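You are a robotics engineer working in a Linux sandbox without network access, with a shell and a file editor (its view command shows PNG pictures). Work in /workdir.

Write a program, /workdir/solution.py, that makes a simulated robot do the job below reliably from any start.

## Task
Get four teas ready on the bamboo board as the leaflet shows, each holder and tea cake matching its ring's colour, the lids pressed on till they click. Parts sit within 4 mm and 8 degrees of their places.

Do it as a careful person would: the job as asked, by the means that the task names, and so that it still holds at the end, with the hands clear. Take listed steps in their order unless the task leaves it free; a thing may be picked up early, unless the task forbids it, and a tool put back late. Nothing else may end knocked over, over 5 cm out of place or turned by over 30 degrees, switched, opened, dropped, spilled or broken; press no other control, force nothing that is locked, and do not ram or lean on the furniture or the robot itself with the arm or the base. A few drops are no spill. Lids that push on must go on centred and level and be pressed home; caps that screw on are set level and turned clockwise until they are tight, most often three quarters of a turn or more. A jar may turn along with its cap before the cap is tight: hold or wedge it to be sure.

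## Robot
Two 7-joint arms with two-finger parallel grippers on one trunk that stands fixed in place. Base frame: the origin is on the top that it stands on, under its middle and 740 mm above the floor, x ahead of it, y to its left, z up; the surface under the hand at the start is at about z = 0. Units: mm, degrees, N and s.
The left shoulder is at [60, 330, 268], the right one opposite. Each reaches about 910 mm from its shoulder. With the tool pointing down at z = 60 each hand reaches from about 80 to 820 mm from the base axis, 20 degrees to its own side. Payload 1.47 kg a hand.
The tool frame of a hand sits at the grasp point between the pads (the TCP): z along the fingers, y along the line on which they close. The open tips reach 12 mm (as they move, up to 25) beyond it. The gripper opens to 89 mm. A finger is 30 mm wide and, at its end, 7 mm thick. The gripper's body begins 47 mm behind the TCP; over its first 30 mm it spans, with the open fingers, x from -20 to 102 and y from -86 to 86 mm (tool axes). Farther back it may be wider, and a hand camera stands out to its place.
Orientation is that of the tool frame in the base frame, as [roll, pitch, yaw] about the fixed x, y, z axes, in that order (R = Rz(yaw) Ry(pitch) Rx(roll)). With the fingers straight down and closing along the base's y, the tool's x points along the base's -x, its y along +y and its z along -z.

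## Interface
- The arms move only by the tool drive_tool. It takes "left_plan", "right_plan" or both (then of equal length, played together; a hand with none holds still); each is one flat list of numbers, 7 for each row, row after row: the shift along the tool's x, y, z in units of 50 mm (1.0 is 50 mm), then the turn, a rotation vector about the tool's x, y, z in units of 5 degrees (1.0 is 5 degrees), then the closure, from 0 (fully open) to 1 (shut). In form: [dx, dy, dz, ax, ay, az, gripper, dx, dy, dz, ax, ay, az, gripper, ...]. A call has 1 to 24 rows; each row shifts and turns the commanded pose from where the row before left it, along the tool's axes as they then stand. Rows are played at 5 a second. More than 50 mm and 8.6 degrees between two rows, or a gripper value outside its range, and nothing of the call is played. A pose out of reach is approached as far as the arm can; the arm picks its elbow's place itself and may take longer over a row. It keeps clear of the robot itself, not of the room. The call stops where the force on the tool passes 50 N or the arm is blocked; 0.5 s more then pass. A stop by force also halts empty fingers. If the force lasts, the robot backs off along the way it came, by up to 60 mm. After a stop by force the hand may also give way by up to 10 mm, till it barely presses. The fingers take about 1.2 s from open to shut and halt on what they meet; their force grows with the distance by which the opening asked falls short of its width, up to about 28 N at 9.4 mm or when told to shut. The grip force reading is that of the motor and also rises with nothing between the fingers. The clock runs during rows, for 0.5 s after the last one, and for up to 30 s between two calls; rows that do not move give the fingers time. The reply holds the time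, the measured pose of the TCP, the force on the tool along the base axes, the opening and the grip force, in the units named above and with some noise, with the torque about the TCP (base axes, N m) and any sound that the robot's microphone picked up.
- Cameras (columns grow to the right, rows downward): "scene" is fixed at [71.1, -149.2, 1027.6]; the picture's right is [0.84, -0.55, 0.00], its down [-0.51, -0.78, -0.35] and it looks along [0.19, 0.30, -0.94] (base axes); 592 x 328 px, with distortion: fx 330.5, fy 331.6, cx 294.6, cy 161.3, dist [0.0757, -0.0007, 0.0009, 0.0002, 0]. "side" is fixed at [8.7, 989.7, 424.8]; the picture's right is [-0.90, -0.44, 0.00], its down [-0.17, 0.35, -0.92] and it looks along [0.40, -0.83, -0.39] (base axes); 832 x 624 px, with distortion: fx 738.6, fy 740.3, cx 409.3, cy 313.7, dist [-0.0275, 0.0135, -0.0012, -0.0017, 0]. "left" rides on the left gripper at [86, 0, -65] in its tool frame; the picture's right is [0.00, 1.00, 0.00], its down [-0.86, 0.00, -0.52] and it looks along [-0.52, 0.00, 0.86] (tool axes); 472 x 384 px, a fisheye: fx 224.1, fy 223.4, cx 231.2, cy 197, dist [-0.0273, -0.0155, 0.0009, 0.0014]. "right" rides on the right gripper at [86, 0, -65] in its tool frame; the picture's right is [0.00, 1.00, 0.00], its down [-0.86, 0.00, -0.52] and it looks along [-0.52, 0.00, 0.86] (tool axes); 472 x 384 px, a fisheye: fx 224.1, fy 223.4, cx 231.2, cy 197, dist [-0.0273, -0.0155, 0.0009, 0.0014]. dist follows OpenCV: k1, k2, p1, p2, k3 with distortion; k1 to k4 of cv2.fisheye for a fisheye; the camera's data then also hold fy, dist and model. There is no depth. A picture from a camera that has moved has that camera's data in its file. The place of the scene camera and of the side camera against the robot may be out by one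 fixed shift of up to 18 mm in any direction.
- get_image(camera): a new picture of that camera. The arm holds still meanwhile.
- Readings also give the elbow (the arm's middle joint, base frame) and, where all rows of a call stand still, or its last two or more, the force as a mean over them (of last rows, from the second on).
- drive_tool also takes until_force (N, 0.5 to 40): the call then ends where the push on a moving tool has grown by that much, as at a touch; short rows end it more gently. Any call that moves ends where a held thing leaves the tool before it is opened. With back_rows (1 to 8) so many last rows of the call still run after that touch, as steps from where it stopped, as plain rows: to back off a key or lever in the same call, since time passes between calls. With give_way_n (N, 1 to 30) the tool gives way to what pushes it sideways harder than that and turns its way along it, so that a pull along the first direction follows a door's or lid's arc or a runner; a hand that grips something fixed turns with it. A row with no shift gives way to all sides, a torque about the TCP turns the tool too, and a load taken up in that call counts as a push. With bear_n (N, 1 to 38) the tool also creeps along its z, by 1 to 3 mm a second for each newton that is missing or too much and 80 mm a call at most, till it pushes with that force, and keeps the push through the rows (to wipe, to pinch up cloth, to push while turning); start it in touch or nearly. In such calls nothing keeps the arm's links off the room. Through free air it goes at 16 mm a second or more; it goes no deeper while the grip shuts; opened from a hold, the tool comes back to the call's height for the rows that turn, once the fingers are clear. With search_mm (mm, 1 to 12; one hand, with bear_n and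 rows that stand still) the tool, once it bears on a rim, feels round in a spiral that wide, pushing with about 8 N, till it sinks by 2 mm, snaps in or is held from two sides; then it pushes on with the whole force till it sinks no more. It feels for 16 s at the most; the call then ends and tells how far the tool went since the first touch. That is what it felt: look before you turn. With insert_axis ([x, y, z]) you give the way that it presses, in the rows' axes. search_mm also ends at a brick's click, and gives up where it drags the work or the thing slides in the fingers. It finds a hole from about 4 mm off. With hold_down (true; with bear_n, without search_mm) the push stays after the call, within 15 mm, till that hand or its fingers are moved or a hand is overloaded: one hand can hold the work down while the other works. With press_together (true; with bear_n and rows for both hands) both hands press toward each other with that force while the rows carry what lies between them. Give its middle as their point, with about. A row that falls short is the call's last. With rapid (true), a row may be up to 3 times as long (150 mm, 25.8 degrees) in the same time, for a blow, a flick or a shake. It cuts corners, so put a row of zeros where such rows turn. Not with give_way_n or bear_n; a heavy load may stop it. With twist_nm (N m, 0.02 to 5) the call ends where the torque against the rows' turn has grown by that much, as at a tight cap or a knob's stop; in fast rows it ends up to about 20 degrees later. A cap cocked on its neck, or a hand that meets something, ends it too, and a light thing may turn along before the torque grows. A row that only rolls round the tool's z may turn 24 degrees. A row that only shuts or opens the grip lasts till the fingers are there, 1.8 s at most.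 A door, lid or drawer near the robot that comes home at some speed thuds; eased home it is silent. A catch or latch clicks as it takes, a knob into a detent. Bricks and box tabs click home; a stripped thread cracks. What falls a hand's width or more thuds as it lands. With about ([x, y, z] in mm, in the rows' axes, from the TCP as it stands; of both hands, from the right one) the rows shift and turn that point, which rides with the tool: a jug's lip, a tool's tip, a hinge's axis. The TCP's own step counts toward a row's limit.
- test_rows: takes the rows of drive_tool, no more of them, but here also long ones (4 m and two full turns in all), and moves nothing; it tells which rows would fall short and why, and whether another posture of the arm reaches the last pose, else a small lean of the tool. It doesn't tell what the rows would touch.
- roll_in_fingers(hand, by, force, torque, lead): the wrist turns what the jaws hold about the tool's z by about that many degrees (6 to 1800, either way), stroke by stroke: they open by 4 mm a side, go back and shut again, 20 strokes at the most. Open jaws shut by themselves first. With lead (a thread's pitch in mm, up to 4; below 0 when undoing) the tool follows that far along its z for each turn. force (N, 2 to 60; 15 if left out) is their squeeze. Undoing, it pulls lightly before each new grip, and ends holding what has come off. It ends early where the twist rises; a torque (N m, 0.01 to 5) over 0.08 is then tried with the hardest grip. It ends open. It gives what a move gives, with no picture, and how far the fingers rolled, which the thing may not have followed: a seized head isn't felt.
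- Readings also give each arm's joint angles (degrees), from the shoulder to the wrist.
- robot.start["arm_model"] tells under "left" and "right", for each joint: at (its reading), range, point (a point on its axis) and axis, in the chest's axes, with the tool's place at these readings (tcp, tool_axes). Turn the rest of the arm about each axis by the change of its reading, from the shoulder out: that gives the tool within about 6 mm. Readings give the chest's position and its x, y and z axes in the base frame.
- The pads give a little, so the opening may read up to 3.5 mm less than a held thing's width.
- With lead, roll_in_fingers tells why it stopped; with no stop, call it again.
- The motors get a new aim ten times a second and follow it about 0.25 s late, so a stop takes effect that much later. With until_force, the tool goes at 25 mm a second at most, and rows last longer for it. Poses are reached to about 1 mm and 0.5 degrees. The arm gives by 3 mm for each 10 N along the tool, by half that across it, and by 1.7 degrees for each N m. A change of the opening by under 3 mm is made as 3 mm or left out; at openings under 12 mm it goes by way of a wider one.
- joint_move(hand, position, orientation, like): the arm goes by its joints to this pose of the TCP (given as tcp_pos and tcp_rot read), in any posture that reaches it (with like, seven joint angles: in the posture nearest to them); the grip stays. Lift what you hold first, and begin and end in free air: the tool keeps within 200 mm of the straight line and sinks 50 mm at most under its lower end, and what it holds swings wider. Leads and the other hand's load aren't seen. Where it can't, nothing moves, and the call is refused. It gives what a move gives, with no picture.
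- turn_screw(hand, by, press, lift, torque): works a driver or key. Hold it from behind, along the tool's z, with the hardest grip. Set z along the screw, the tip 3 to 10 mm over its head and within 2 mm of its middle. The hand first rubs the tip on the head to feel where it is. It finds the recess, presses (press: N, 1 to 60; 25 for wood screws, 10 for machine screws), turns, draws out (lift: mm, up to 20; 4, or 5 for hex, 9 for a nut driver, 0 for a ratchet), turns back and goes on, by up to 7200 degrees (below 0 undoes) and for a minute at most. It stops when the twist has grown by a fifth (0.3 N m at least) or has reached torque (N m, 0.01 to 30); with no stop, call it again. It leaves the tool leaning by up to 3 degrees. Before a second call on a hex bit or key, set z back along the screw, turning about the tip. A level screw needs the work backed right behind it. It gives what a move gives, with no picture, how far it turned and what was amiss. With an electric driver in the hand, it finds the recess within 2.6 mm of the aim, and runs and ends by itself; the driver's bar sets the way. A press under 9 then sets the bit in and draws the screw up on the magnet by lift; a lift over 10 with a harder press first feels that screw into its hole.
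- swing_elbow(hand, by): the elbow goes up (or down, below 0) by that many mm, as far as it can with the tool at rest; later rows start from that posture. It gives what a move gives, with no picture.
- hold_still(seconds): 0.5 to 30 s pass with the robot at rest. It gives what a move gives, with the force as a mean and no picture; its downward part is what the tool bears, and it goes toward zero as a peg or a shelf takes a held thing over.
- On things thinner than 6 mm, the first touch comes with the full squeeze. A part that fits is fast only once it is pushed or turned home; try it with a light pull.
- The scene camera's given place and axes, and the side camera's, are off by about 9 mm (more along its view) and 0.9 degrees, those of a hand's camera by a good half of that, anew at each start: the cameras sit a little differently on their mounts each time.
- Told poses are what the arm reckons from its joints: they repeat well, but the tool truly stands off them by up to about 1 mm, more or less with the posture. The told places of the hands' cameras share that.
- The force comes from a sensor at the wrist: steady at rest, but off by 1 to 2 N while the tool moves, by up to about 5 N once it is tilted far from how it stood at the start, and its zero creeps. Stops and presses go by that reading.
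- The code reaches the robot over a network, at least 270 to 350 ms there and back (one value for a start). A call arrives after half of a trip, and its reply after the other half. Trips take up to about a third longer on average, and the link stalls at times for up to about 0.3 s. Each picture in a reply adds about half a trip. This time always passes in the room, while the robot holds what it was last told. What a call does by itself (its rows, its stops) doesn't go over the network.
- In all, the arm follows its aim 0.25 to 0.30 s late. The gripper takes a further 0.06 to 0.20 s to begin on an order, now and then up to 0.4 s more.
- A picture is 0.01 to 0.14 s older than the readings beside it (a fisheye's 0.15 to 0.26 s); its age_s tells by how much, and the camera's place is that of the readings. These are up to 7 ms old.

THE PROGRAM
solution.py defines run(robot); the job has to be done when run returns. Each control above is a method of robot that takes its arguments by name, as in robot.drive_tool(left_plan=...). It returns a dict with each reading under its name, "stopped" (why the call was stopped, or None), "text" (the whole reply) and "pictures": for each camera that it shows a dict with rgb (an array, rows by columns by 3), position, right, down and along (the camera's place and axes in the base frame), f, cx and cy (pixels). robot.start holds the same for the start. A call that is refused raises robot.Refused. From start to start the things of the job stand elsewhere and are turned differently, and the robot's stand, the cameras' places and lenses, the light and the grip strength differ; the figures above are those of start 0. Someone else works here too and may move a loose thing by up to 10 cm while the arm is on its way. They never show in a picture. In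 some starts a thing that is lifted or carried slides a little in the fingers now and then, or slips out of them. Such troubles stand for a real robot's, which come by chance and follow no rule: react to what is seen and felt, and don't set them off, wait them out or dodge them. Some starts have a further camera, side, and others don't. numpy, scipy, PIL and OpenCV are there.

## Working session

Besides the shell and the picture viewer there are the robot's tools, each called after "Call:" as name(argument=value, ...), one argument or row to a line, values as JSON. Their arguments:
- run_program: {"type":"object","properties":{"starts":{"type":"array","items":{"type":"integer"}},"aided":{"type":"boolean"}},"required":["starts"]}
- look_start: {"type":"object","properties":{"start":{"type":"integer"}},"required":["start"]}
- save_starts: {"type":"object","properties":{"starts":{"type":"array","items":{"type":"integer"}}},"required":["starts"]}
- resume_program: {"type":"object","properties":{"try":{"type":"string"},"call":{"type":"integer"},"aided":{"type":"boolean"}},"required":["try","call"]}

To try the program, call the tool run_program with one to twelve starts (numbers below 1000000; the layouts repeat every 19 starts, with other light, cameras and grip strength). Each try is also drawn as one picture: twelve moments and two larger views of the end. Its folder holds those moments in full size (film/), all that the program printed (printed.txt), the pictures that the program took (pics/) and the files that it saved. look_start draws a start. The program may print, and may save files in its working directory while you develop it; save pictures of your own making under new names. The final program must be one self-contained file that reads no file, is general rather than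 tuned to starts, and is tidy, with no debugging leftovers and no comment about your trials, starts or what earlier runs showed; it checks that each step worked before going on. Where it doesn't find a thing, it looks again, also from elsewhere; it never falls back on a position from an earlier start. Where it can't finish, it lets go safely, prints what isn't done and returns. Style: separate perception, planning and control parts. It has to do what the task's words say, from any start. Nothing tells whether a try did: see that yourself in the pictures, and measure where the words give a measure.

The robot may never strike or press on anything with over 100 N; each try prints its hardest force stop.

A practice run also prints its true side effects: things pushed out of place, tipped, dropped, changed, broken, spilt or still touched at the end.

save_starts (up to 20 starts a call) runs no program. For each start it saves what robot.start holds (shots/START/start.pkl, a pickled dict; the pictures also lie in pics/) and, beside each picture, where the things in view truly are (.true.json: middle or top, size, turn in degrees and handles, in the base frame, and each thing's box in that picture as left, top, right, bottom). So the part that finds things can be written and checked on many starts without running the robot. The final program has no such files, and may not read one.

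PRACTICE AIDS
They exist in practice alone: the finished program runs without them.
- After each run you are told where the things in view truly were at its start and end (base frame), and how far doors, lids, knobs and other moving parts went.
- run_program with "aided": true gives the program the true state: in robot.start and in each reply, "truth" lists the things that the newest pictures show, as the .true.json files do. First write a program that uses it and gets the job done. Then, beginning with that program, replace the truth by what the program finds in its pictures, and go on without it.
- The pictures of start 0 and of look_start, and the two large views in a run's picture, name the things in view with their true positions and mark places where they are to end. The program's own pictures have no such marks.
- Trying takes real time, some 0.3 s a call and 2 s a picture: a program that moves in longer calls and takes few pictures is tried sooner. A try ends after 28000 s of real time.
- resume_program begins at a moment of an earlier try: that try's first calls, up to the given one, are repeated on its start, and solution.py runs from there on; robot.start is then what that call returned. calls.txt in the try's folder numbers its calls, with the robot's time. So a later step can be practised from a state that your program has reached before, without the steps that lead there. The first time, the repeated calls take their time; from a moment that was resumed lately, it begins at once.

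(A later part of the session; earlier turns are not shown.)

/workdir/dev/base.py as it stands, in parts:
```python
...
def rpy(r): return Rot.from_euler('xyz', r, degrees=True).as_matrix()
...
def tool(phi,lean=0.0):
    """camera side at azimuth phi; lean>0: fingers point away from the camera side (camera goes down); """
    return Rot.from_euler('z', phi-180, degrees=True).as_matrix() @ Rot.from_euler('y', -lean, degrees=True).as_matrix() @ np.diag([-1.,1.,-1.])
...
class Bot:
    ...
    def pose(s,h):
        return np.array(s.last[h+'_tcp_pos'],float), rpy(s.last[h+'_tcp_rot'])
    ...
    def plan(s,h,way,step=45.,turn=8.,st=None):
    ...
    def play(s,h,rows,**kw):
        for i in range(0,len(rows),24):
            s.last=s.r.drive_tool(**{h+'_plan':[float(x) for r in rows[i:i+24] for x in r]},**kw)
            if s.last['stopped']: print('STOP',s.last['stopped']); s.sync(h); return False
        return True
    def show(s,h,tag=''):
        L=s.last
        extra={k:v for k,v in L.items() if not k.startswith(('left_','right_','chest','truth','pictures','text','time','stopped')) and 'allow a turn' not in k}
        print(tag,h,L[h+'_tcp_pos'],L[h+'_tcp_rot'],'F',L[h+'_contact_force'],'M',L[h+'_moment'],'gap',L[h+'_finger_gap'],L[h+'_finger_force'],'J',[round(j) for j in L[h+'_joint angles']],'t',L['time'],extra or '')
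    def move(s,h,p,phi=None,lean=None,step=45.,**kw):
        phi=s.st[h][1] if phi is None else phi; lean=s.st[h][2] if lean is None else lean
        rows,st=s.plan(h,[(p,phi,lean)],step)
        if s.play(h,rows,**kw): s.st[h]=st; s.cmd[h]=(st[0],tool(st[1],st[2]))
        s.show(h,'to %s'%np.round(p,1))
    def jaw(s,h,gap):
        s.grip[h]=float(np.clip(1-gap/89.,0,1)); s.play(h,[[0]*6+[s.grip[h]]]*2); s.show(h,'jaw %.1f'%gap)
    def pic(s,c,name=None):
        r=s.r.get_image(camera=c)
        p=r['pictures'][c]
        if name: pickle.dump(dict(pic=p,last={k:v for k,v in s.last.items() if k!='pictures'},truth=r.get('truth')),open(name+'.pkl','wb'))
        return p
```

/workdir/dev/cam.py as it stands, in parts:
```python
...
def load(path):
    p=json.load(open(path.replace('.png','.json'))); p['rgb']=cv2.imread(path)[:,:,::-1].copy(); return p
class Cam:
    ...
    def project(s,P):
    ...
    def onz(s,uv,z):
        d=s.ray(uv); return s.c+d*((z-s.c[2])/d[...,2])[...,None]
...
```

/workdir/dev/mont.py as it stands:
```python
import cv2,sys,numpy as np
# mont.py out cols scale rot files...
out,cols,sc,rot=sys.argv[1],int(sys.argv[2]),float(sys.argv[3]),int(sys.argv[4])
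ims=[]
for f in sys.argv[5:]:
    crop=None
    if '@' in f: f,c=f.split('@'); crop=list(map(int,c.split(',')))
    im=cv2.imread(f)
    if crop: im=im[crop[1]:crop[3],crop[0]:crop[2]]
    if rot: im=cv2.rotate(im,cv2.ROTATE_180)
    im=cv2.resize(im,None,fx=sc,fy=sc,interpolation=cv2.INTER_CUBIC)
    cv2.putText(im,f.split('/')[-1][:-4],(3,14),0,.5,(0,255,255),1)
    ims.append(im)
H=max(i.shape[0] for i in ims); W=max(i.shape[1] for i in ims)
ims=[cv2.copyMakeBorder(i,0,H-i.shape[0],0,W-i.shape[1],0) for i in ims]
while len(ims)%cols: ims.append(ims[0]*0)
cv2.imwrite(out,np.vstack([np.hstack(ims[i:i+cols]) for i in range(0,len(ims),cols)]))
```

Call:
run_program(
  starts=[2],
  aided=true,
)

```text
start 2: the program ran to its end; ended at 116 s after 208 calls; force stops 0; side effects: none; picture: runs/005_start2/film.png
truly, at the start (base frame, mm): bamboo cup board middle [295.0, 40.0, 9.0], turned -90.0 degrees; blue cup holder middle [107.0, 144.0, 21.0], turned 136.0 degrees; white guest cup middle [452.0, 415.0, 41.0], turned -130.0 degrees; blue tea cake middle [380.0, -260.0, 14.0], turned 0.0 degrees; green cup holder middle [224.0, 365.0, 25.0], turned 97.0 degrees; white guest cup middle [452.0, 265.0, 41.0], turned -50.0 degrees; green tea cake middle [300.0, -260.0, 14.0], turned 0.0 degrees; yellow cup holder middle [231.0, -180.0, 25.0], turned 75.0 degrees; white guest cup middle [452.0, -185.0, 41.0], turned -130.0 degrees; yellow tea cake middle [300.0, 340.0, 14.0], turned 0.0 degrees; red cup holder middle [231.0, -340.0, 25.0], turned -75.0 degrees; white guest cup middle [452.0, -335.0, 41.0], turned -50.0 degrees; red tea cake middle [380.0, 340.0, 14.0], turned 0.0 degrees; white cup lid middle [340.0, 428.0, 13.0], turned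 0.0 degrees; white cup lid middle [340.0, 252.0, 13.0], turned 0.0 degrees; white cup lid middle [340.0, -172.0, 13.0], turned 0.0 degrees
truly, at the end (base frame, mm): bamboo cup board middle [295.0, 40.0, 9.0], turned -90.0 degrees; blue cup holder middle [107.0, 144.0, 21.0], turned 136.0 degrees; white guest cup middle [452.0, 415.0, 41.0], turned -130.0 degrees; blue tea cake middle [380.0, -260.0, 14.0], turned 0.0 degrees; green cup holder middle [224.0, 365.0, 25.0], turned 97.0 degrees; white guest cup middle [452.0, 265.0, 41.0], turned -50.0 degrees; green tea cake middle [300.0, -260.0, 14.0], turned 0.0 degrees; yellow cup holder middle [231.0, -180.0, 25.0], turned 75.0 degrees; white guest cup middle [452.0, -185.0, 41.0], turned -130.0 degrees; yellow tea cake middle [300.0, 340.0, 14.0], turned 0.0 degrees; red cup holder middle [231.0, -340.0, 25.0], turned -75.0 degrees; white guest cup middle [452.0, -335.0, 41.0], turned -50.0 degrees; red tea cake middle [380.0, 340.0, 14.0], turned 0.0 degrees; white cup lid middle [340.0, 428.0, 13.0], turned 0.0 degrees; white cup lid middle [340.0, 252.0, 13.0], turned 0.0 degrees; white cup lid middle [340.0, -172.0, 13.0], turned 0.0 degrees
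['0:r4: joint 2, 4 at its end ', '10:OK']
b9 122 d 45  ["30:r6:  the robot's body", "40:r6:  the robot's body"]
b9 122 d -45 handle ok ["30:r4:  the robot's body", "40:r4:  the robot's body"]
b9 122 d 135 handle ok ["30:r8:  the robot's body", "40:r8:  the robot's body"]
b9 122 d -135  ["30:r3:  the robot's body", "40:r4:  the robot's body"]
b9 122 d 160  ["30:r8:  the robot's body", '40:OK']
b9 122 d -160  ["30:r4:  the robot's body", '40:OK']
g9 141 d 0  ['0:r4: joint 2, 4 at its end ', '10:OK']
g9 141 d 45  ['0:r5: joint 2, 4 at its end ', '10:OK']
g9 141 d -45 handle ok ['0:r3: joint 2, 4 at its end ', '10:OK']
g9 141 d 135 handle ok ['10:r7: joint 4, 7 at its end ', '20:OK']
g9 141 d -135  ['0:r4: joint 2, 4 at its end ', '10:OK']
g9 141 d 160  ["20:r7:  the robot's body", '30:OK']
g9 141 d -160  ["10:r4:  the robot's body", '20:OK']
g11 143 d 0  ['0:r4: joint 2, 4 at its end ', '10:OK']
g11 143 d 45 handle ok ['0:r5: joint 2, 4 at its end ', '10:OK']
g11 143 d -45  ['0:r3: joint 2, 4 at its end ', '10:OK']
g11 143 d 135  ['10:r7: joint 4, 7 at its end ', '20:OK']
g11 143 d -135 handle ok ['0:r4: joint 2, 4 at its end ', '10:OK']
g11 143 d 160  ["10:r7:  the robot's body", '20:OK']
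g11 143 d -160 handle ok ["10:r3:  the robot's body", '20:OK']
g16 170 d 0 handle ok ['0:OK']
g16 170 d 45  ['0:OK']
g16 170 d -45 handle ok ['0:OK']
g16 170 d 135 handle ok ['0:r7: joint 4, 7 at its end ', '10:OK']
g16 170 d -135  ['0:OK']
g16 170 d 160 handle ok ["0:r7:  the robot's body", '10:OK']
g16 170 d -160 handle ok ['0:OK']
b13 146 d 0 handle ok ['0:r5: joint 2, 4 at its end ', '10:OK']
b13 146 d 45  ['0:r6: joint 2, 4 at its end ', '10:OK']
b13 146 d -45 handle ok ['0:r4: joint 2, 4 at its end ', '10:OK']
b13 146 d 135 handle ok ['10:r8: joint 4, 7 at its end ', '20:OK']
b13 146 d -135  ['0:r3: joint 2, 4 at its end ', '10:OK']
b13 146 d 160 handle ok ["10:r8:  the robot's body", '20:OK']
b13 146 d -160  ["10:r2:  the robot's body", '20:OK']
g6 174 d 0 handle ok ['0:OK']
g6 174 d 45  ['0:OK']
g6 174 d -45 handle ok ['0:OK']
g6 174 d 135 handle ok ['0:r7: joint 4, 7 at its end ', '10:OK']
g6 174 d -135  ['0:OK']
g6 174 d 160 handle ok ["0:r7:  the robot's body", '10:OK']
g6 174 d -160  ['0:OK']
nom 168 d 0  ['0:OK']
nom 168 d 45 handle ok ['0:OK']
nom 168 d -45  ['0:OK']
nom 168 d 135  ['0:r8: joint 4, 7 at its end ', '10:OK']
nom 168 d -135 handle ok ['0:OK']
nom 168 d 160  ["0:r7:  the robot's body", '10:OK']
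nom 168 d -160  ["0:r3:  the robot's body", '10:OK']
```

```bash
cd /workdir; head -49 runs/005_start2/printed.txt | sed -e 's/ M \[[^]]*\]//' -e 's/ F \[[^]]*\]//' | cut -c1-150
```

```text
to [330 560 300] left [329.5, 560.7, 299.9] [-180.0, 0.0, -90.1] gap 88.7 0.1 J [20, -39, -46, 127, -27, 83, -105] t 3.2 
to [325.  40. 180.] right [325.3, 40.2, 180.4] [-179.8, 0.0, 179.9] gap 88.7 0.2 J [70, 0, -16, 124, 0, 55, -126] t 5.3 
to [295.  10. 130.] right [294.7, 10.3, 130.2] [-179.8, 0.2, 90.1] gap 88.7 0.2 J [67, -2, -11, 137, -1, 46, -34] t 9.2 
to [265.  40. 130.] right [264.6, 40.1, 130.0] [-179.9, 0.2, -0.1] gap 88.7 0.1 J [65, -1, -4, 135, 0, 46, 61] t 13.0 
to [295.  70. 130.] right [294.5, 70.3, 129.8] [-179.9, 0.0, -90.0] gap 88.7 0.0 J [74, 6, -14, 127, 2, 47, 148] t 16.8 
to [295.  70. 200.] right [294.9, 69.6, 200.1] [-180.0, 0.1, -90.2] gap 88.7 0.0 J [73, 0, -14, 121, 0, 58, 150] t 18.6 
to [ 330 -500  300] right [330.6, -500.6, 298.7] [179.9, -0.2, 90.3] gap 88.7 0.0 J [71, -86, -44, 127, -55, 122, -61] t 24.6 
to [295.  70. 130.] left [295.8, 71.0, 129.0] [179.9, 0.0, -90.1] gap 88.7 0.0 J [44, -14, 4, 150, 2, 45, -44] t 28.6 
to [325.  40. 180.] left [325.3, 40.1, 179.7] [-179.7, 0.0, 179.9] gap 88.7 0.1 J [53, -11, -5, 137, -1, 54, -132] t 33.2 
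to [265.  40. 130.] left [265.3, 40.6, 128.4] [179.9, 0.1, 0.4] gap 88.7 0.0 J [38, -14, 17, 149, 6, 45, 50] t 39.2 
to [295.  10. 130.] left [295.4, 10.4, 128.4] [-179.9, 0.1, 90.1] gap 88.7 0.1 J [26, -6, 27, 141, 4, 45, 140] t 43.0 
to [380 330 200] left [379.6, 330.5, 197.8] [179.7, -0.1, -90.0] gap 88.7 0.0 J [37, -34, -34, 147, -20, 63, -73] t 49.1 
g0 139 d 0 handle ok ['0:r5: joint 2, 4 at its end ', '10:OK']
g0 139 d 45 handle ok ['0:r6: joint 2, 4 at its end ', '10:OK']
g0 139 d -45  ['0:r4: joint 2, 4 at its end ', '10:OK']
g0 139 d 135  ['10:r8: joint 4, 7 at its end ', '20:OK']
g0 139 d -135 handle ok ['0:r3: joint 2, 4 at its end ', '10:OK']
g0 139 d 160 handle ok ["20:r8:  the robot's body", '30:OK']
g0 139 d -160 handle ok ["20:r4:  the robot's body", '30:OK']
b0 205 d 0 handle ok ['0:OK']
b0 205 d 45  ['0:OK']
b0 205 d -45 handle ok ['0:OK']
b0 205 d 135 handle ok ['0:OK']
b0 205 d -135  ['0:OK']
b0 205 d 160 handle ok ['0:OK']
b0 205 d -160  ['0:OK']
b2 201 d 0 handle ok ['0:OK']
b2 201 d 45 handle ok ['0:OK']
b2 201 d -45  ['0:OK']
b2 201 d 135  ['0:OK']
b2 201 d -135 handle ok ['0:OK']
b2 201 d 160  ['0:OK']
b2 201 d -160 handle ok ['0:OK']
g5 143 d 0 handle ok ['0:r4: joint 2, 4 at its end ', '10:OK']
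g5 143 d 45  ['0:r4: joint 2, 4 at its end ', '10:OK']
g5 143 d -45 handle ok ['0:r4: joint 2, 4 at its end ', '10:OK']
g5 143 d 135 handle ok ['10:r5: joint 4, 7 at its end ', '20:OK']
g5 143 d -135  ['0:r6: joint 2, 4 at its end ', '10:OK']
g5 143 d 160 handle ok ["10:r5:  the robot's body", '20:OK']
g5 143 d -160 handle ok ['30:r9: joint 2, 4 at its end ', '40:r9: joint 4 at its end ']
g7 125 d 0  ['0:r2: joint 2, 4 at its end ', '10:OK']
g7 125 d 45 handle ok ['10:r4: joint 2, 4 at its end ', '20:OK']
g7 125 d -45  ['10:r3: joint 2, 4 at its end ', '20:OK']
g7 125 d 135  ['10:r6: joint 4, 7 at its end ', '20:OK']
g7 125 d -135 handle ok ['10:r5: joint 2, 4 at its end ', '20:OK']
g7 125 d 160  ["20:r5:  the robot's body", '30:OK']
g7 125 d -160  ['30:r9: joint 2, 4 at its end ', '40:r9: joint 4 at its end ']
b9 122 d 0  ['0:r4: joint 2, 4 at its end ', '10:OK']
b9 122 d 45  ["30:r6:  the robot's body", "40:r6:  the robot's body"]
```

```bash
cd /workdir; cat > dev/cal0.py <<'E'
import sys,pickle,glob; sys.path.insert(0,'/workdir/dev')
from cam import *
from base import rpy,Rot
from scipy.optimize import least_squares
from scipy.ndimage import map_coordinates,gaussian_filter1d
def cam_with(d,x):
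    c=Cam(d['pic']); h=d['h']; R=rpy(d['last'][h+'_tcp_rot'])
    c.c=c.c+R@x[:3]; c.R=c.R@Rot.from_rotvec(R@np.radians(x[3:6])).as_matrix().T
    return c
SG=[(1,1),(1,-1),(-1,1),(-1,-1)]
A=np.linspace(0,2*np.pi,72,endpoint=False); U=np.stack([np.cos(A),np.sin(A),0*A],1)
def cen(g,i): 
    c,s=np.cos(np.radians(g[2])),np.sin(np.radians(g[2])); a,b=SG[i][0]*g[3]/2,SG[i][1]*g[4]/2
    return np.array([g[0]+c*a-s*b,g[1]+s*a+c*b,18])
for h in ('right','left'):
    D=[dict(pickle.load(open(f,'rb')),h=h) for f in sorted(glob.glob(f'runs/005_start2/cal_{h}_*.pkl'))]
    x=np.r_[np.zeros(6),295,40,0,104,112,39,31.]
    for w in (4,4,3,2,2):
        obs=[]
        for k,d in enumerate(D):
            c=cam_with(d,x); im=cv2.GaussianBlur(c.rgb.astype(np.float32),(0,0),.7)
            for i in range(4):
                C=cen(x[6:],i)
                smp=lambda P:np.stack([map_coordinates(im[...,j],c.project(P).T[::-1],order=1).T for j in range(3)],-1)
                a=np.median(smp(C+35*U),0); b=np.median(smp(C+45*U),0); v=a-b; v-=b*(v@b)/(b@b)
                for e,sg in ((11,-1),(12,1)):
                    t=np.arange(-w,w+.01,.2); P=C+(x[e]+t)[None,:,None]*U[:,None,:]
                    f=smp(P)@v/(v@v); g=sg*gaussian_filter1d(f,2,axis=1,order=1)/.2
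                    j=g.argmax(1); ok=(g.max(1)>.2)&(j>0)&(j<len(t)-1)&(smp(P).sum(-1).min(1)>.5*a.sum())
                    if ok.sum()>5: obs.append((k,i,e,c.project(P[np.arange(72),j])[ok]))
        def res(x):
            cs=[cam_with(d,x) for d in D]
            return np.concatenate([np.linalg.norm(cs[k].onz(uv,18)-cen(x[6:],i),axis=1)-x[e] for k,i,e,uv in obs])
        r=least_squares(res,x,loss='soft_l1',f_scale=.3); x=r.x
    print(h,np.round(x,2),'rms',np.std(r.fun).round(2),len(r.fun))
    for k,d in enumerate(D):
        c=cam_with(d,x)
        f=lambda y:np.concatenate([np.linalg.norm(c.onz(uv,18+y[2])-cen(x[6:],i)-[y[0],y[1],y[2]],axis=1)-x[e] for kk,i,e,uv in obs if kk==k])
        r=least_squares(f,[0,0,0],loss='soft_l1',f_scale=.3); R=rpy(d['last'][h+'_tcp_rot'])
        print('  view',k,np.round(r.x,2),np.std(r.fun).round(2),len(r.fun),'cam in tool',np.round(R.T@(np.array(d['pic']['position'])-d['last'][h+'_tcp_pos']),2),np.round(R.T@d['pic']['along'],4),d['pic']['age_s'])
E
python3 dev/cal0.py
```

```text
right [-9.0000e-02  9.3000e+00 -1.2200e+00  0.0000e+00 -7.0000e-02  8.1500e+00
  2.9495e+02  3.9350e+01 -8.8600e+00  1.0316e+02  1.1104e+02  3.8440e+01
  3.0730e+01] rms 0.23 2378
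  view 0 [-0.06  0.18  0.25] 0.23 461 cam in tool [ 87.2   -0.28 -64.  ] [-0.5181  0.0022  0.8552] 0.218
  view 1 [-0.06 -0.06  0.15] 0.17 487 cam in tool [ 8.657e+01 -7.000e-02 -6.480e+01] [-5.17e-01  7.00e-04  8.56e-01] 0.195
  view 2 [-0.   -0.02 -0.01] 0.19 494 cam in tool [ 85.97  -0.36 -64.6 ] [-0.5161  0.0017  0.8565] 0.201
  view 3 [-0.04 -0.07 -0.12] 0.19 516 cam in tool [ 85.6    0.29 -64.9 ] [-5.162e-01 -3.000e-04  8.565e-01] 0.202
  view 4 [ 0.2   0.08 -0.11] 0.23 420 cam in tool [ 85.69   0.2  -64.65] [-5.149e-01 -2.000e-04  8.573e-01] 0.219
left [ 4.6000e+00  3.2900e+00 -1.6900e+00 -3.3000e-01  1.0000e-01  1.9000e-01
  2.9637e+02  4.0360e+01 -4.2000e-01  1.0384e+02  1.1180e+02  3.8700e+01
  3.0950e+01] rms 0.2 1749
  view 0 [ 0.04  0.08 -0.06] 0.19 476 cam in tool [ 85.9   -1.04 -63.7 ] [-5.161e-01 -7.000e-04  8.565e-01] 0.239
  view 1 [-0.03 -0.09  0.05] 0.21 340 cam in tool [ 85.2    0.32 -63.9 ] [-5.177e-01 -4.000e-04  8.556e-01] 0.233
  view 2 [-0.04 -0.09  0.04] 0.17 465 cam in tool [ 87.29  -0.38 -64.05] [-5.158e-01 -1.000e-04  8.567e-01] 0.222
  view 3 [ 0.02  0.09 -0.01] 0.17 468 cam in tool [ 86.99   1.14 -63.65] [-5.184e-01 -6.000e-04  8.551e-01] 0.209
```

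```bash
cd /workdir; cat >> dev/base.py <<'E'
    def settle(s,h):
        s.play(h,[[0]*6+[s.grip[h]]]*2)
    def fine(s,h,p,phi=None,lean=None,step=45.):
        phi=s.st[h][1] if phi is None else phi; lean=s.st[h][2] if lean is None else lean
        p=np.array(p,float)
        rows,st=s.plan(h,[(p,phi,lean)],step)
        s.play(h,rows+[[0]*6+[s.grip[h]]]*2); s.st[h]=st; s.cmd[h]=(st[0],tool(st[1],st[2]))
        for i in range(3):
            e=p-s.pose(h)[0]
            if np.abs(e).max()<.6: break
            s.play(h,[list(s.cmd[h][1].T@e*.7/50)+[0,0,0,s.grip[h]]]+[[0]*6+[s.grip[h]]]*2)
        s.show(h,'fine(%d) %s'%(i,np.round(p,1)))
    def truth(s,*names):
        r=s.r.get_image(camera='side')
        for t in r['truth'] if isinstance(r['truth'],list) else r['truth']['things']:
            if np.hypot(t['centre'][0]-347,t['centre'][1]+16)<40: print('   T',t['name'],t['centre'],t['yaw'],t['tilt'],t['foot_top_z'])
E
cat > dev/e1.py <<'E'
def run(robot):
    b=Bot(robot); h='right'
    b.move('left',[330,560,300],-90,0)
    T=(347,-16)
    b.fine(h,[228,-191.6,100],75,0); b.pic(h,'holder_hover')
    b.fine(h,[228,-191.6,48]); b.pic(h,'holder_at')
    for g in (66,62,58,54,50): b.jaw(h,g)
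    b.move(h,[228,-191.6,110]); b.settle(h); b.pic(h,'holder_held')
    b.fine(h,[*T,85],-90); b.pic(h,'holder_over')
    b.move(h,[*T,45],step=4,until_force=4); b.pic(h,'holder_in')
    b.jaw(h,80); b.move(h,[*T,110]); b.pic(h,'holder_done'); b.truth()
    b.fine(h,[452,-185,125],135); b.jaw(h,89); b.pic(h,'cup_hover')
    b.fine(h,[452,-185,82]); b.pic(h,'cup_at')
    for g in (71,68,65,62): b.jaw(h,g)
    b.move(h,[452,-185,150]); b.settle(h); b.pic(h,'cup_held')
    b.fine(h,[*T,140],135); b.pic(h,'cup_over')
    b.move(h,[*T,100],step=15)
    b.move(h,[*T,80],step=4,until_force=3); b.pic(h,'cup_in')
    b.jaw(h,85); b.move(h,[*T,140]); b.pic(h,'cup_done'); b.truth()
    b.fine(h,[380,-260,140],135); b.jaw(h,45); b.fine(h,[380,-260,70]); b.pic(h,'cake_hover')
    b.fine(h,[380,-260,33]); b.pic(h,'cake_at')
    for g in (31,28,25): b.jaw(h,g)
    b.move(h,[380,-260,140]); b.settle(h); b.pic(h,'cake_held'); b.show(h)
    b.fine(h,[*T,125],135); b.pic(h,'cake_over')
    b.move(h,[*T,60],step=3,until_force=2); b.pic(h,'cake_in'); b.truth()
E
cat dev/base.py dev/e1.py > solution.py
```

```text
(no output)
```

Call:
run_program(
  starts=[2],
  aided=true,
)

```text
start 2: the program ran to its end; ended at 108 s after 71 calls; force stops 0; side effects: tea cake blue is still touched; tea cup yellow is still touched; picture: runs/006_start2/film.png
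truly, at the start (base frame, mm): bamboo cup board middle [295.0, 40.0, 9.0], turned -90.0 degrees; blue cup holder middle [107.0, 144.0, 21.0], turned 136.0 degrees; white guest cup middle [452.0, 415.0, 41.0], turned -130.0 degrees; blue tea cake middle [380.0, -260.0, 14.0], turned 0.0 degrees; green cup holder middle [224.0, 365.0, 25.0], turned 97.0 degrees; white guest cup middle [452.0, 265.0, 41.0], turned -50.0 degrees; green tea cake middle [300.0, -260.0, 14.0], turned 0.0 degrees; yellow cup holder middle [231.0, -180.0, 25.0], turned 75.0 degrees; white guest cup middle [452.0, -185.0, 41.0], turned -130.0 degrees; yellow tea cake middle [300.0, 340.0, 14.0], turned 0.0 degrees; red cup holder middle [231.0, -340.0, 25.0], turned -75.0 degrees; white guest cup middle [452.0, -335.0, 41.0], turned -50.0 degrees; red tea cake middle [380.0, 340.0, 14.0], turned 0.0 degrees; white cup lid middle [340.0, 428.0, 13.0], turned 0.0 degrees; white cup lid middle [340.0, 252.0, 13.0], turned 0.0 degrees; white cup lid middle [340.0, -172.0, 13.0], turned 0.0 degrees
truly, at the end (base frame, mm): bamboo cup board middle [295.0, 40.0, 9.0], turned -90.0 degrees; blue cup holder middle [107.0, 144.0, 21.0], turned 136.0 degrees; white guest cup middle [452.0, 415.0, 41.0], turned -130.0 degrees; blue tea cake middle [348.0, -15.0, 59.0], turned 0.0 degrees; green cup holder middle [224.0, 365.0, 25.0], turned 97.0 degrees; white guest cup middle [452.0, 265.0, 41.0], turned -50.0 degrees; green tea cake middle [300.0, -260.0, 14.0], turned 0.0 degrees; yellow cup holder middle [347.0, -26.0, 29.0], turned -90.0 degrees; white guest cup middle [347.0, -15.0, 50.0], turned -127.0 degrees; yellow tea cake middle [300.0, 340.0, 14.0], turned 0.0 degrees; red cup holder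 middle [231.0, -340.0, 25.0], turned -75.0 degrees; white guest cup middle [452.0, -335.0, 41.0], turned -50.0 degrees; red tea cake middle [380.0, 340.0, 14.0], turned 0.0 degrees; white cup lid middle [340.0, 428.0, 13.0], turned 0.0 degrees; white cup lid middle [340.0, 252.0, 13.0], turned 0.0 degrees; white cup lid middle [340.0, -172.0, 13.0], turned 0.0 degrees
0, 0.3, -0.4] M [-0.04, 0.0, -0.01] gap 84.4 0.1 J [18, 6, 29, 137, -4, 38, -84] t 73.5 
to [347 -16 140] right [346.9, -16.5, 140.3] [179.8, -0.1, 135.1] F [-0.3, 0.0, -0.5] M [-0.01, -0.05, -0.01] gap 84.4 0.1 J [18, -2, 30, 134, 1, 47, -88] t 74.9 
   T yellow cup holder [347.0, -26.0, 29.0] -90.0 0 [8.0, 50.0]
   T white guest cup [347.0, -15.0, 49.0] -127.0 0 [12.0, 86.0]
fine(2) [ 380. -260.  140.] right [380.4, -260.3, 140.8] [179.9, -0.1, 135.1] F [-0.3, 0.5, -0.3] M [-0.06, -0.04, -0.01] gap 84.4 0.1 J [6, -21, 6, 153, 3, 48, -125] t 82.9 
jaw 45.0 right [380.4, -260.3, 140.7] [179.9, -0.1, 135.1] F [0.0, 0.3, -0.2] M [-0.03, 0.0, -0.01] gap 44.5 0.0 J [6, -21, 6, 153, 3, 48, -125] t 84.8 
fine(1) [ 380. -260.   70.] right [380.3, -259.9, 69.5] [179.9, -0.1, 135.1] F [-0.1, 0.7, 0.1] M [-0.1, -0.02, 0.0] gap 44.5 0.1 J [6, -9, 6, 157, 2, 32, -124] t 88.0 
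fine(0) [ 380. -260.   33.] right [380.3, -260.4, 33.0] [179.9, -0.1, 135.1] F [-0.4, 0.3, -0.1] M [-0.03, -0.06, -0.01] gap 44.5 0.1 J [6, -2, 6, 158, 1, 24, -124] t 90.0 
jaw 31.0 right [380.2, -260.4, 33.0] [179.9, -0.1, 135.1] F [-0.2, -0.1, -0.2] M [0.02, -0.04, 0.0] gap 30.4 0.0 J [6, -2, 6, 158, 1, 24, -124] t 92.2 
jaw 28.0 right [380.2, -260.4, 33.0] [179.9, -0.1, 135.1] F [-0.1, 0.0, -0.1] M [0.0, -0.03, 0.0] gap 27.6 0.1 J [6, -2, 6, 158, 1, 24, -124] t 93.5 
jaw 25.0 right [380.2, -260.4, 33.0] [179.9, -0.1, 135.1] F [-0.6, -0.1, 0.3] M [0.0, -0.1, 0.0] gap 26.8 17.4 J [6, -2, 6, 158, 1, 24, -124] t 94.8 
to [ 380 -260  140] right [379.2, -259.6, 140.5] [179.9, -0.1, 135.1] F [0.0, 0.6, -0.1] M [-0.08, 0.0, -0.02] gap 26.8 17.7 J [7, -21, 5, 153, 3, 48, -125] t 96.3 
 right [379.4, -259.6, 140.4] [179.9, -0.1, 135.1] F [0.0, 0.5, -0.6] M [-0.06, -0.01, -0.01] gap 26.8 18.2 J [7, -21, 5, 153, 3, 48, -125] t 97.6 
fine(1) [347. -16. 125.] right [346.9, -16.0, 124.9] [-180.0, 0.0, 134.9] F [-0.1, -0.1, -0.5] M [0.03, -0.03, -0.01] gap 26.8 18.0 J [21, 0, 27, 135, 0, 45, -87] t 102.1 
STOP stopped in row 17 (right hand): the force on the tool changed by as much as was asked; the commanded pose now lies on the row's line, as far along as the tool got
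to [347 -16  60] right [347.5, -16.2, 78.3] [180.0, 0.0, 135.0] F [0.2, 0.2, 0.0] M [-0.02, 0.02, 0.0] gap 26.8 17.8 J [21, 7, 26, 137, -5, 37, -84] t 106.9 
   T blue tea cake [348.0, -15.0, 59.0] 0.0 0 [49.0, 69.0]
   T yellow cup holder [347.0, -26.0, 29.0] -90.0 0 [8.0, 50.0]
   T white guest cup [347.0, -15.0, 50.0] -127.0 1 [12.0, 87.0]
```

```bash
cd /workdir; head -29 runs/006_start2/printed.txt | sed -e 's/ M \[[^]]*\]//' -e 's/ J \[[^]]*\]//' | cut -c1-170; P=runs/006_start2/pics; python3 dev/mont.py pics/v.png 4 1.15 1 $(ls $P/*right.png | tail -n +2 | sed 's/$/@36,40,436,384/')
```

```text
to [330 560 300] left [329.5, 560.7, 299.9] [-180.0, 0.0, -90.1] F [0.4, -1.1, 0.2] gap 88.7 0.1 t 3.2 
fine(0) [ 228.  -191.6  100. ] right [228.1, -192.2, 99.8] [-179.9, 0.2, 75.2] F [0.1, 0.3, 0.2] gap 88.7 0.1 t 7.3 
fine(1) [ 228.  -191.6   48. ] right [228.2, -191.7, 47.8] [-179.9, 0.2, 75.2] F [0.0, 0.1, -0.1] gap 88.7 0.1 t 10.9 
jaw 66.0 right [227.8, -190.8, 47.8] [-179.9, 0.2, 75.2] F [-0.1, 0.4, 0.1] gap 65.9 0.0 t 13.1 
jaw 62.0 right [227.8, -190.8, 47.8] [-179.9, 0.2, 75.2] F [-0.2, 0.5, 0.3] gap 61.9 0.3 t 14.4 
jaw 58.0 right [227.9, -190.7, 48.2] [-179.9, 0.2, 75.2] F [-0.2, 0.3, 0.3] gap 60.8 7.0 t 16.5 
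jaw 54.0 right [228.2, -190.5, 48.4] [-179.9, 0.2, 75.2] F [-0.5, -0.1, 2.7] gap 60.0 15.5 t 18.4 
jaw 50.0 right [228.7, -191.2, 48.7] [-179.9, 0.1, 75.2] F [-0.9, 0.8, 3.5] gap 59.3 22.7 t 19.7 
to [ 228.  -191.6  110. ] right [228.2, -191.6, 109.8] [-179.9, 0.2, 75.2] F [-0.3, 0.5, -0.3] gap 58.7 21.9 t 21.1 
fine(0) [347. -16.  85.] right [347.2, -15.9, 84.5] [179.8, 0.0, -90.1] F [-0.3, -0.1, 0.0] gap 58.7 22.0 t 28.6 
STOP stopped in row 10 (right hand): the force on the tool changed by as much as was asked; the commanded pose now lies on the row's line, as far along as the tool got
to [347 -16  45] right [346.6, -16.2, 53.1] [179.8, 0.0, -90.1] F [-0.5, -0.3, 0.4] gap 58.7 22.6 t 32.0 
jaw 80.0 right [347.0, -16.2, 53.0] [179.8, 0.0, -90.2] F [0.1, 0.0, 0.0] gap 79.6 0.0 t 34.5 
to [347 -16 110] right [347.0, -15.1, 109.7] [179.9, 0.0, -90.2] F [0.1, 0.3, -0.3] gap 79.6 0.0 t 35.8 
   T yellow cup holder [347.0, -26.0, 29.0] -91.0 0 [8.0, 50.0]
fine(2) [ 452. -185.  125.] right [452.3, -185.2, 125.1] [179.9, -0.1, 135.1] F [-0.3, 1.0, -0.1] gap 79.6 0.0 t 47.7 
jaw 89.0 right [451.8, -185.6, 125.0] [179.9, -0.1, 135.1] F [-0.4, 0.7, 0.1] gap 88.7 0.1 t 49.2 
fine(0) [ 452. -185.   82.] right [452.0, -185.4, 82.0] [179.9, -0.1, 135.1] F [-0.5, -0.4, -0.1] gap 88.7 0.0 t 51.2 
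jaw 71.0 right [452.0, -185.4, 82.0] [179.9, -0.1, 135.1] F [-0.3, -0.1, 0.0] gap 70.9 0.2 t 53.4 
jaw 68.0 right [452.0, -185.4, 82.0] [179.9, -0.1, 135.1] F [-0.4, -0.2, -0.3] gap 67.6 0.0 t 54.6 
jaw 65.0 right [452.1, -185.4, 82.4] [179.9, -0.1, 135.1] F [-0.2, -0.4, 0.7] gap 64.0 1.6 t 55.9 
jaw 62.0 right [452.2, -185.4, 81.7] [179.9, -0.1, 135.1] F [0.2, 0.1, 1.4] gap 61.6 2.1 t 57.4 
to [ 452 -185  150] right [451.9, -185.1, 149.5] [179.8, 0.0, 135.1] F [0.5, 0.7, 0.6] gap 61.6 1.8 t 58.7 
fine(2) [347. -16. 140.] right [347.2, -15.4, 140.4] [179.8, -0.1, 135.1] F [0.3, 0.5, -0.4] gap 61.6 1.9 t 67.2 
to [347 -16 100] right [346.4, -15.8, 100.2] [179.9, -0.1, 135.1] F [0.0, 0.1, 0.1] gap 61.6 0.9 t 69.3 
STOP stopped in row 5 (right hand): the force on the tool changed by as much as was asked; the commanded pose now lies on the row's line, as far along as the tool got
to [347 -16  80] right [347.0, -15.1, 85.5] [179.9, -0.1, 135.1] F [0.0, 0.0, -0.5] gap 61.6 2.0 t 71.3 
jaw 85.0 right [346.9, -16.3, 85.6] [179.8, -0.1, 135.1] F [0.0, 0.3, -0.4] gap 84.4 0.1 t 73.5 
to [347 -16 140] right [346.9, -16.5, 140.3] [179.8, -0.1, 135.1] F [-0.3, 0.0, -0.5] gap 84.4 0.1 t 74.9 
```

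View /workdir/pics/v.png

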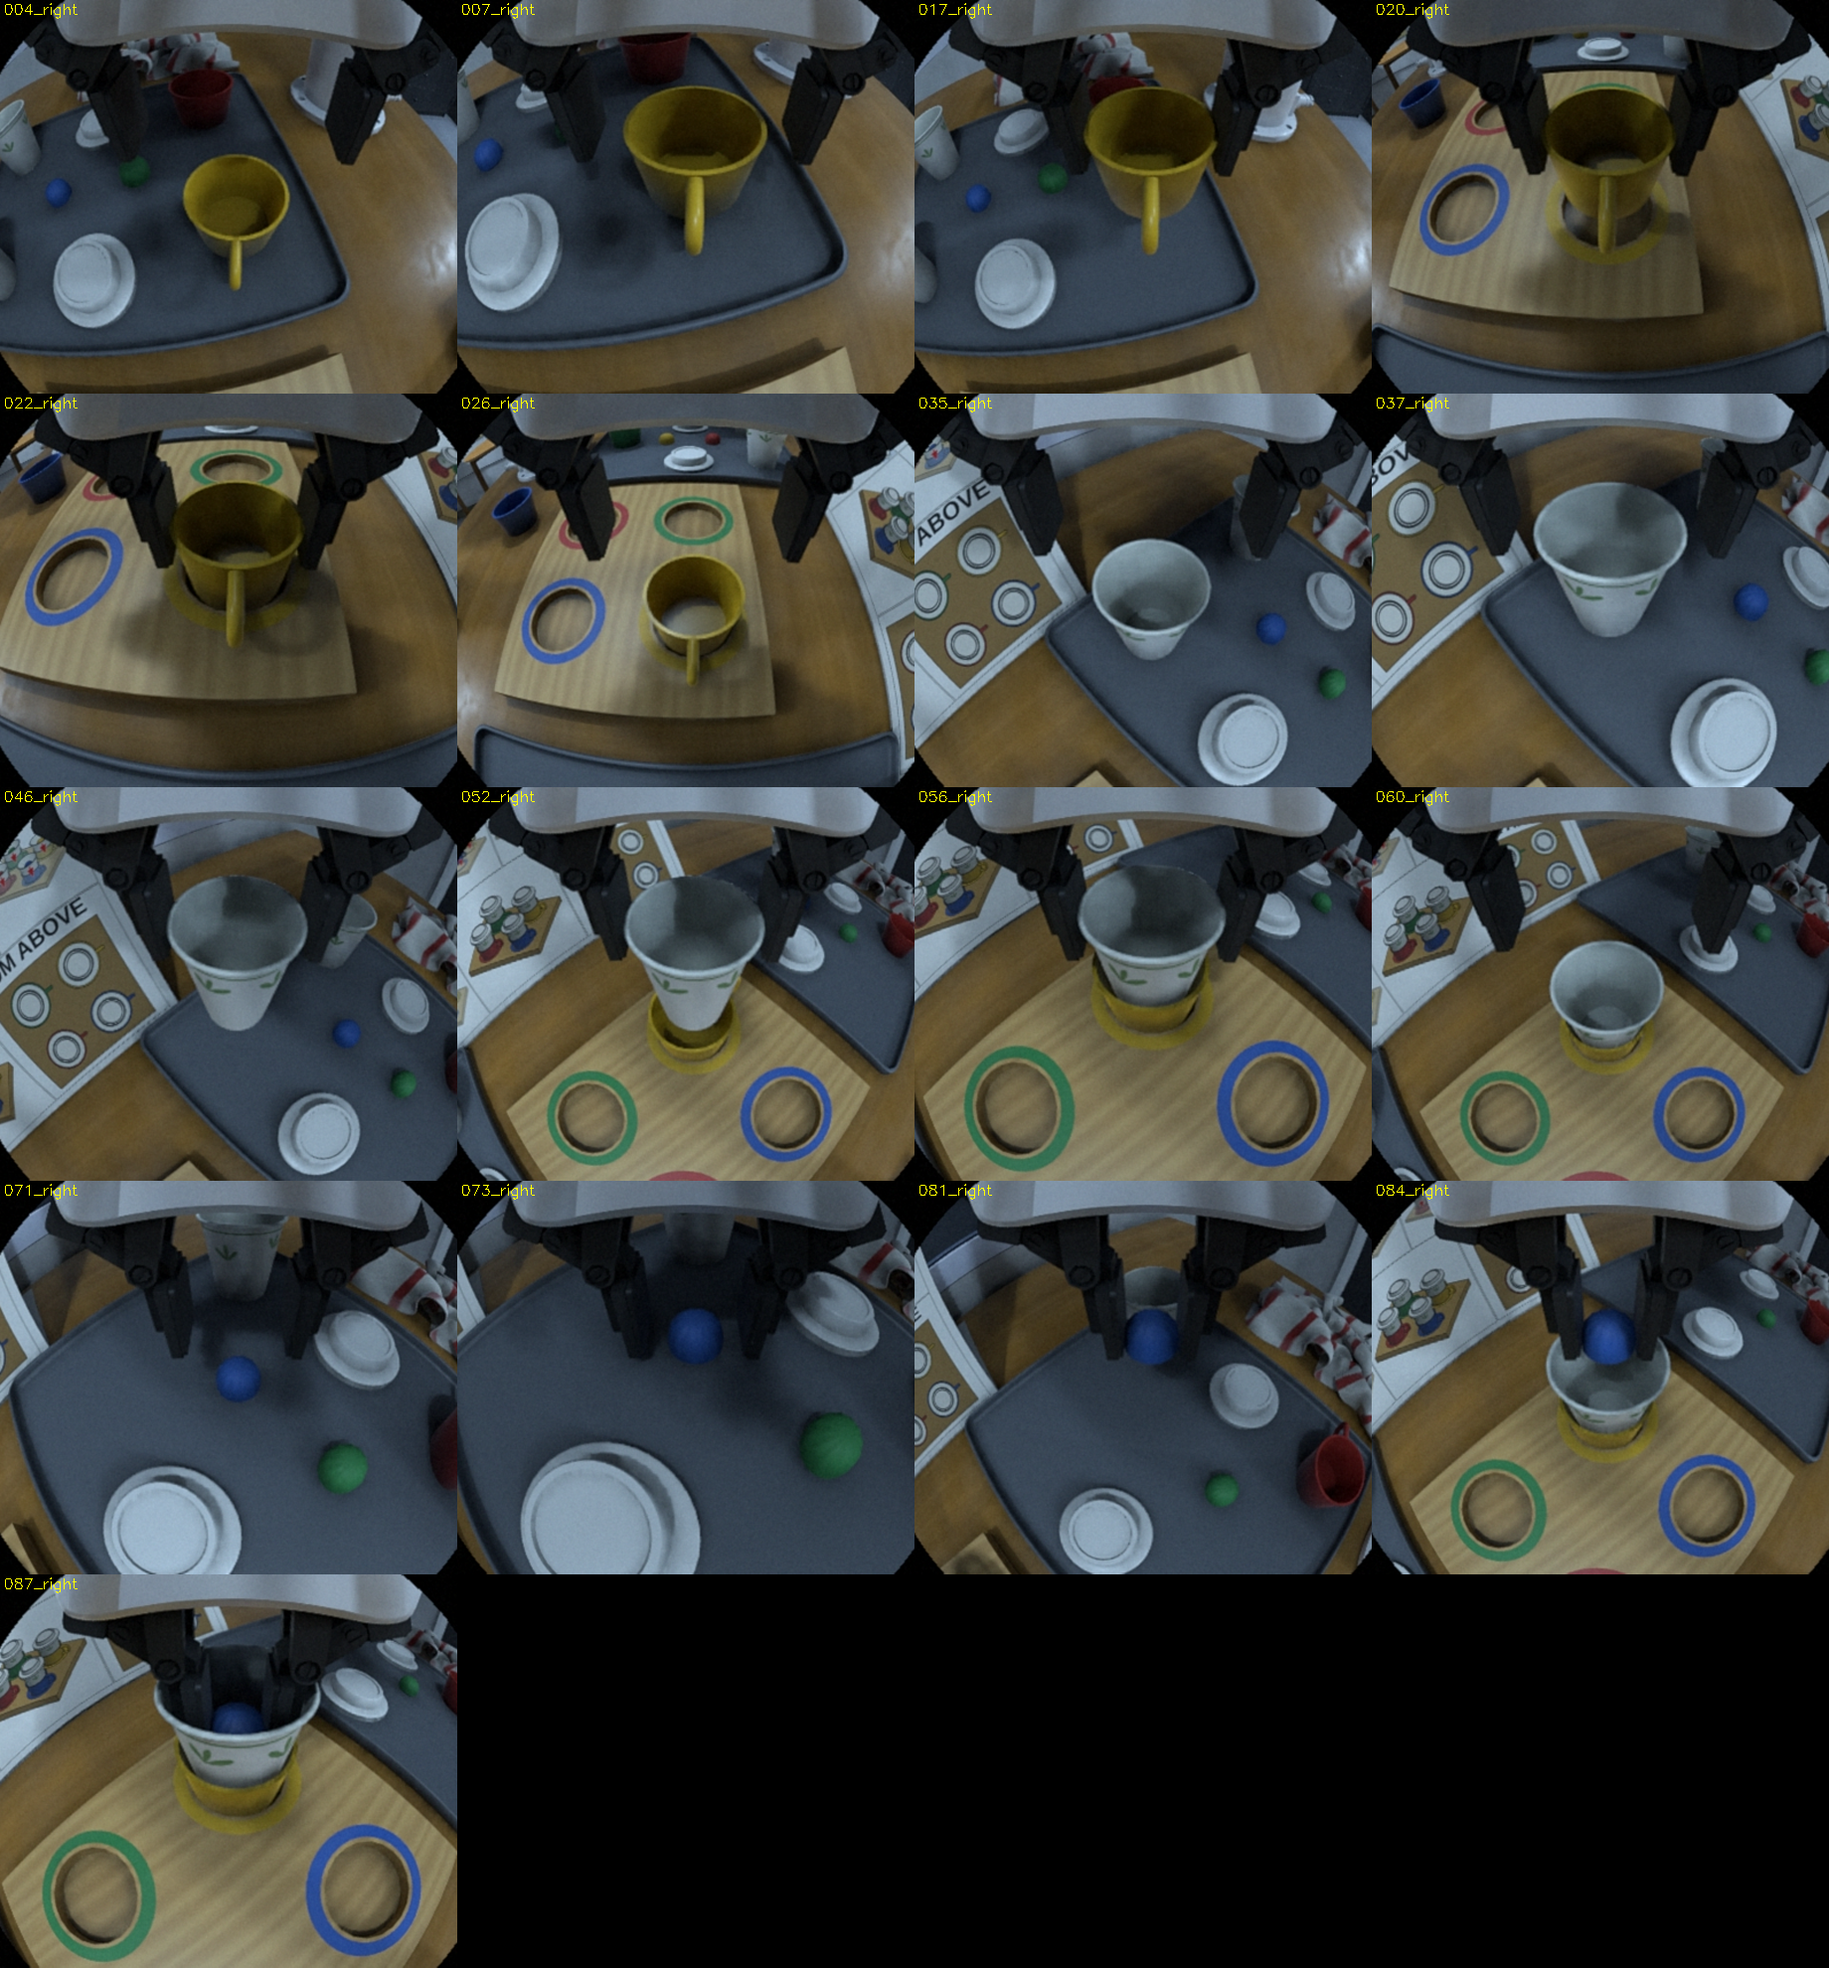

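```bash
cd /workdir; tail -8 runs/006_start2/calls.txt; cat > dev/e1.py <<'E'
def run(robot):
    b=Bot(robot); h='right'; b.grip[h]=1-25/89
    T=(347,-16)
    b.fine(h,[347,-15.3,125],180)
    b.fine(h,[347,-15.3,84],step=15)
    b.jaw(h,30); b.truth(); b.pic(h,'cake_rel')
    b.move(h,[*T,140]); b.jaw(h,70); b.truth(); b.pic(h,'cake_done')
    b.fine(h,[340,-172,140],90)
    b.fine(h,[340,-172,80]); b.pic(h,'lid_hover')
    b.jaw(h,58)
    b.move(h,[340,-172,45])
    b.move(h,[340,-172,25],step=2,until_force=3)
    z=b.pose(h)[0][2]
    b.fine(h,[340,-172,z+1.5]); b.pic(h,'lid_at')
    for g in (54,51,48,45): b.jaw(h,g)
    b.move(h,[340,-172,135]); b.settle(h); b.pic(h,'lid_held')
    b.fine(h,[347,-15.3,130],135); b.pic(h,'lid_over')
    b.move(h,[347,-15.3,100],step=2,until_force=3); b.pic(h,'lid_touch'); b.truth()
    p=b.pose(h)[0]
    for i in range(10):
        p=p-[0,0,1.2]; b.move(h,p); b.settle(h); b.show(h); 
        if b.last[h+'_contact_force'][2]>32: break
    b.truth(); b.pic(h,'lid_in')
    b.move(h,p+[0,0,5]); b.jaw(h,70); b.move(h,[*T,150]); b.pic(h,'lid_done'); b.truth()
E
cat dev/base.py dev/e1.py > solution.py; grep -h -o '"name": "[a-z ]*\(cup\|lid\|cake\)", "centre": [^]]*], "size": [^]]*], "yaw": [-0-9.]*' shots/{9,12}/pics/000_scene.true.json | sed 's/"size[^]]*],//' | head -24
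```

```text
64 97.6 s drive_tool
65 98.0 s get_image
66 100.6 s drive_tool
67 102.1 s drive_tool
68 102.4 s get_image
69 106.9 s drive_tool
70 107.2 s get_image
71 107.8 s get_image
"name": "white guest cup", "centre": [428.0, 419.0, 41.0],  "yaw": -129.0
"name": "blue tea cake", "centre": [373.0, -258.0, 14.0],  "yaw": 1.0
"name": "white guest cup", "centre": [432.0, 269.0, 41.0],  "yaw": -49.0
"name": "green tea cake", "centre": [293.0, -260.0, 14.0],  "yaw": 1.0
"name": "white guest cup", "centre": [443.0, -181.0, 41.0],  "yaw": -129.0
"name": "yellow tea cake", "centre": [278.0, 340.0, 14.0],  "yaw": 1.0
"name": "white guest cup", "centre": [447.0, -331.0, 41.0],  "yaw": -49.0
"name": "red tea cake", "centre": [358.0, 342.0, 14.0],  "yaw": 1.0
"name": "white cup lid", "centre": [316.0, 429.0, 13.0],  "yaw": 1.0
"name": "white cup lid", "centre": [320.0, 253.0, 13.0],  "yaw": 1.0
"name": "white cup lid", "centre": [331.0, -171.0, 13.0],  "yaw": 1.0
"name": "white guest cup", "centre": [443.0, 425.0, 41.0],  "yaw": -129.0
"name": "blue tea cake", "centre": [378.0, -251.0, 14.0],  "yaw": 1.0
"name": "white guest cup", "centre": [445.0, 275.0, 41.0],  "yaw": -49.0
"name": "green tea cake", "centre": [298.0, -252.0, 14.0],  "yaw": 1.0
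"name": "white guest cup", "centre": [450.0, -175.0, 41.0],  "yaw": -129.0
"name": "yellow tea cake", "centre": [292.0, 348.0, 14.0],  "yaw": 1.0
"name": "white guest cup", "centre": [451.0, -325.0, 41.0],  "yaw": -49.0
"name": "red tea cake", "centre": [372.0, 349.0, 14.0],  "yaw": 1.0
"name": "white cup lid", "centre": [331.0, 437.0, 13.0],  "yaw": 1.0
"name": "white cup lid", "centre": [333.0, 261.0, 13.0],  "yaw": 1.0
"name": "white cup lid", "centre": [338.0, -163.0, 13.0],  "yaw": 1.0
```

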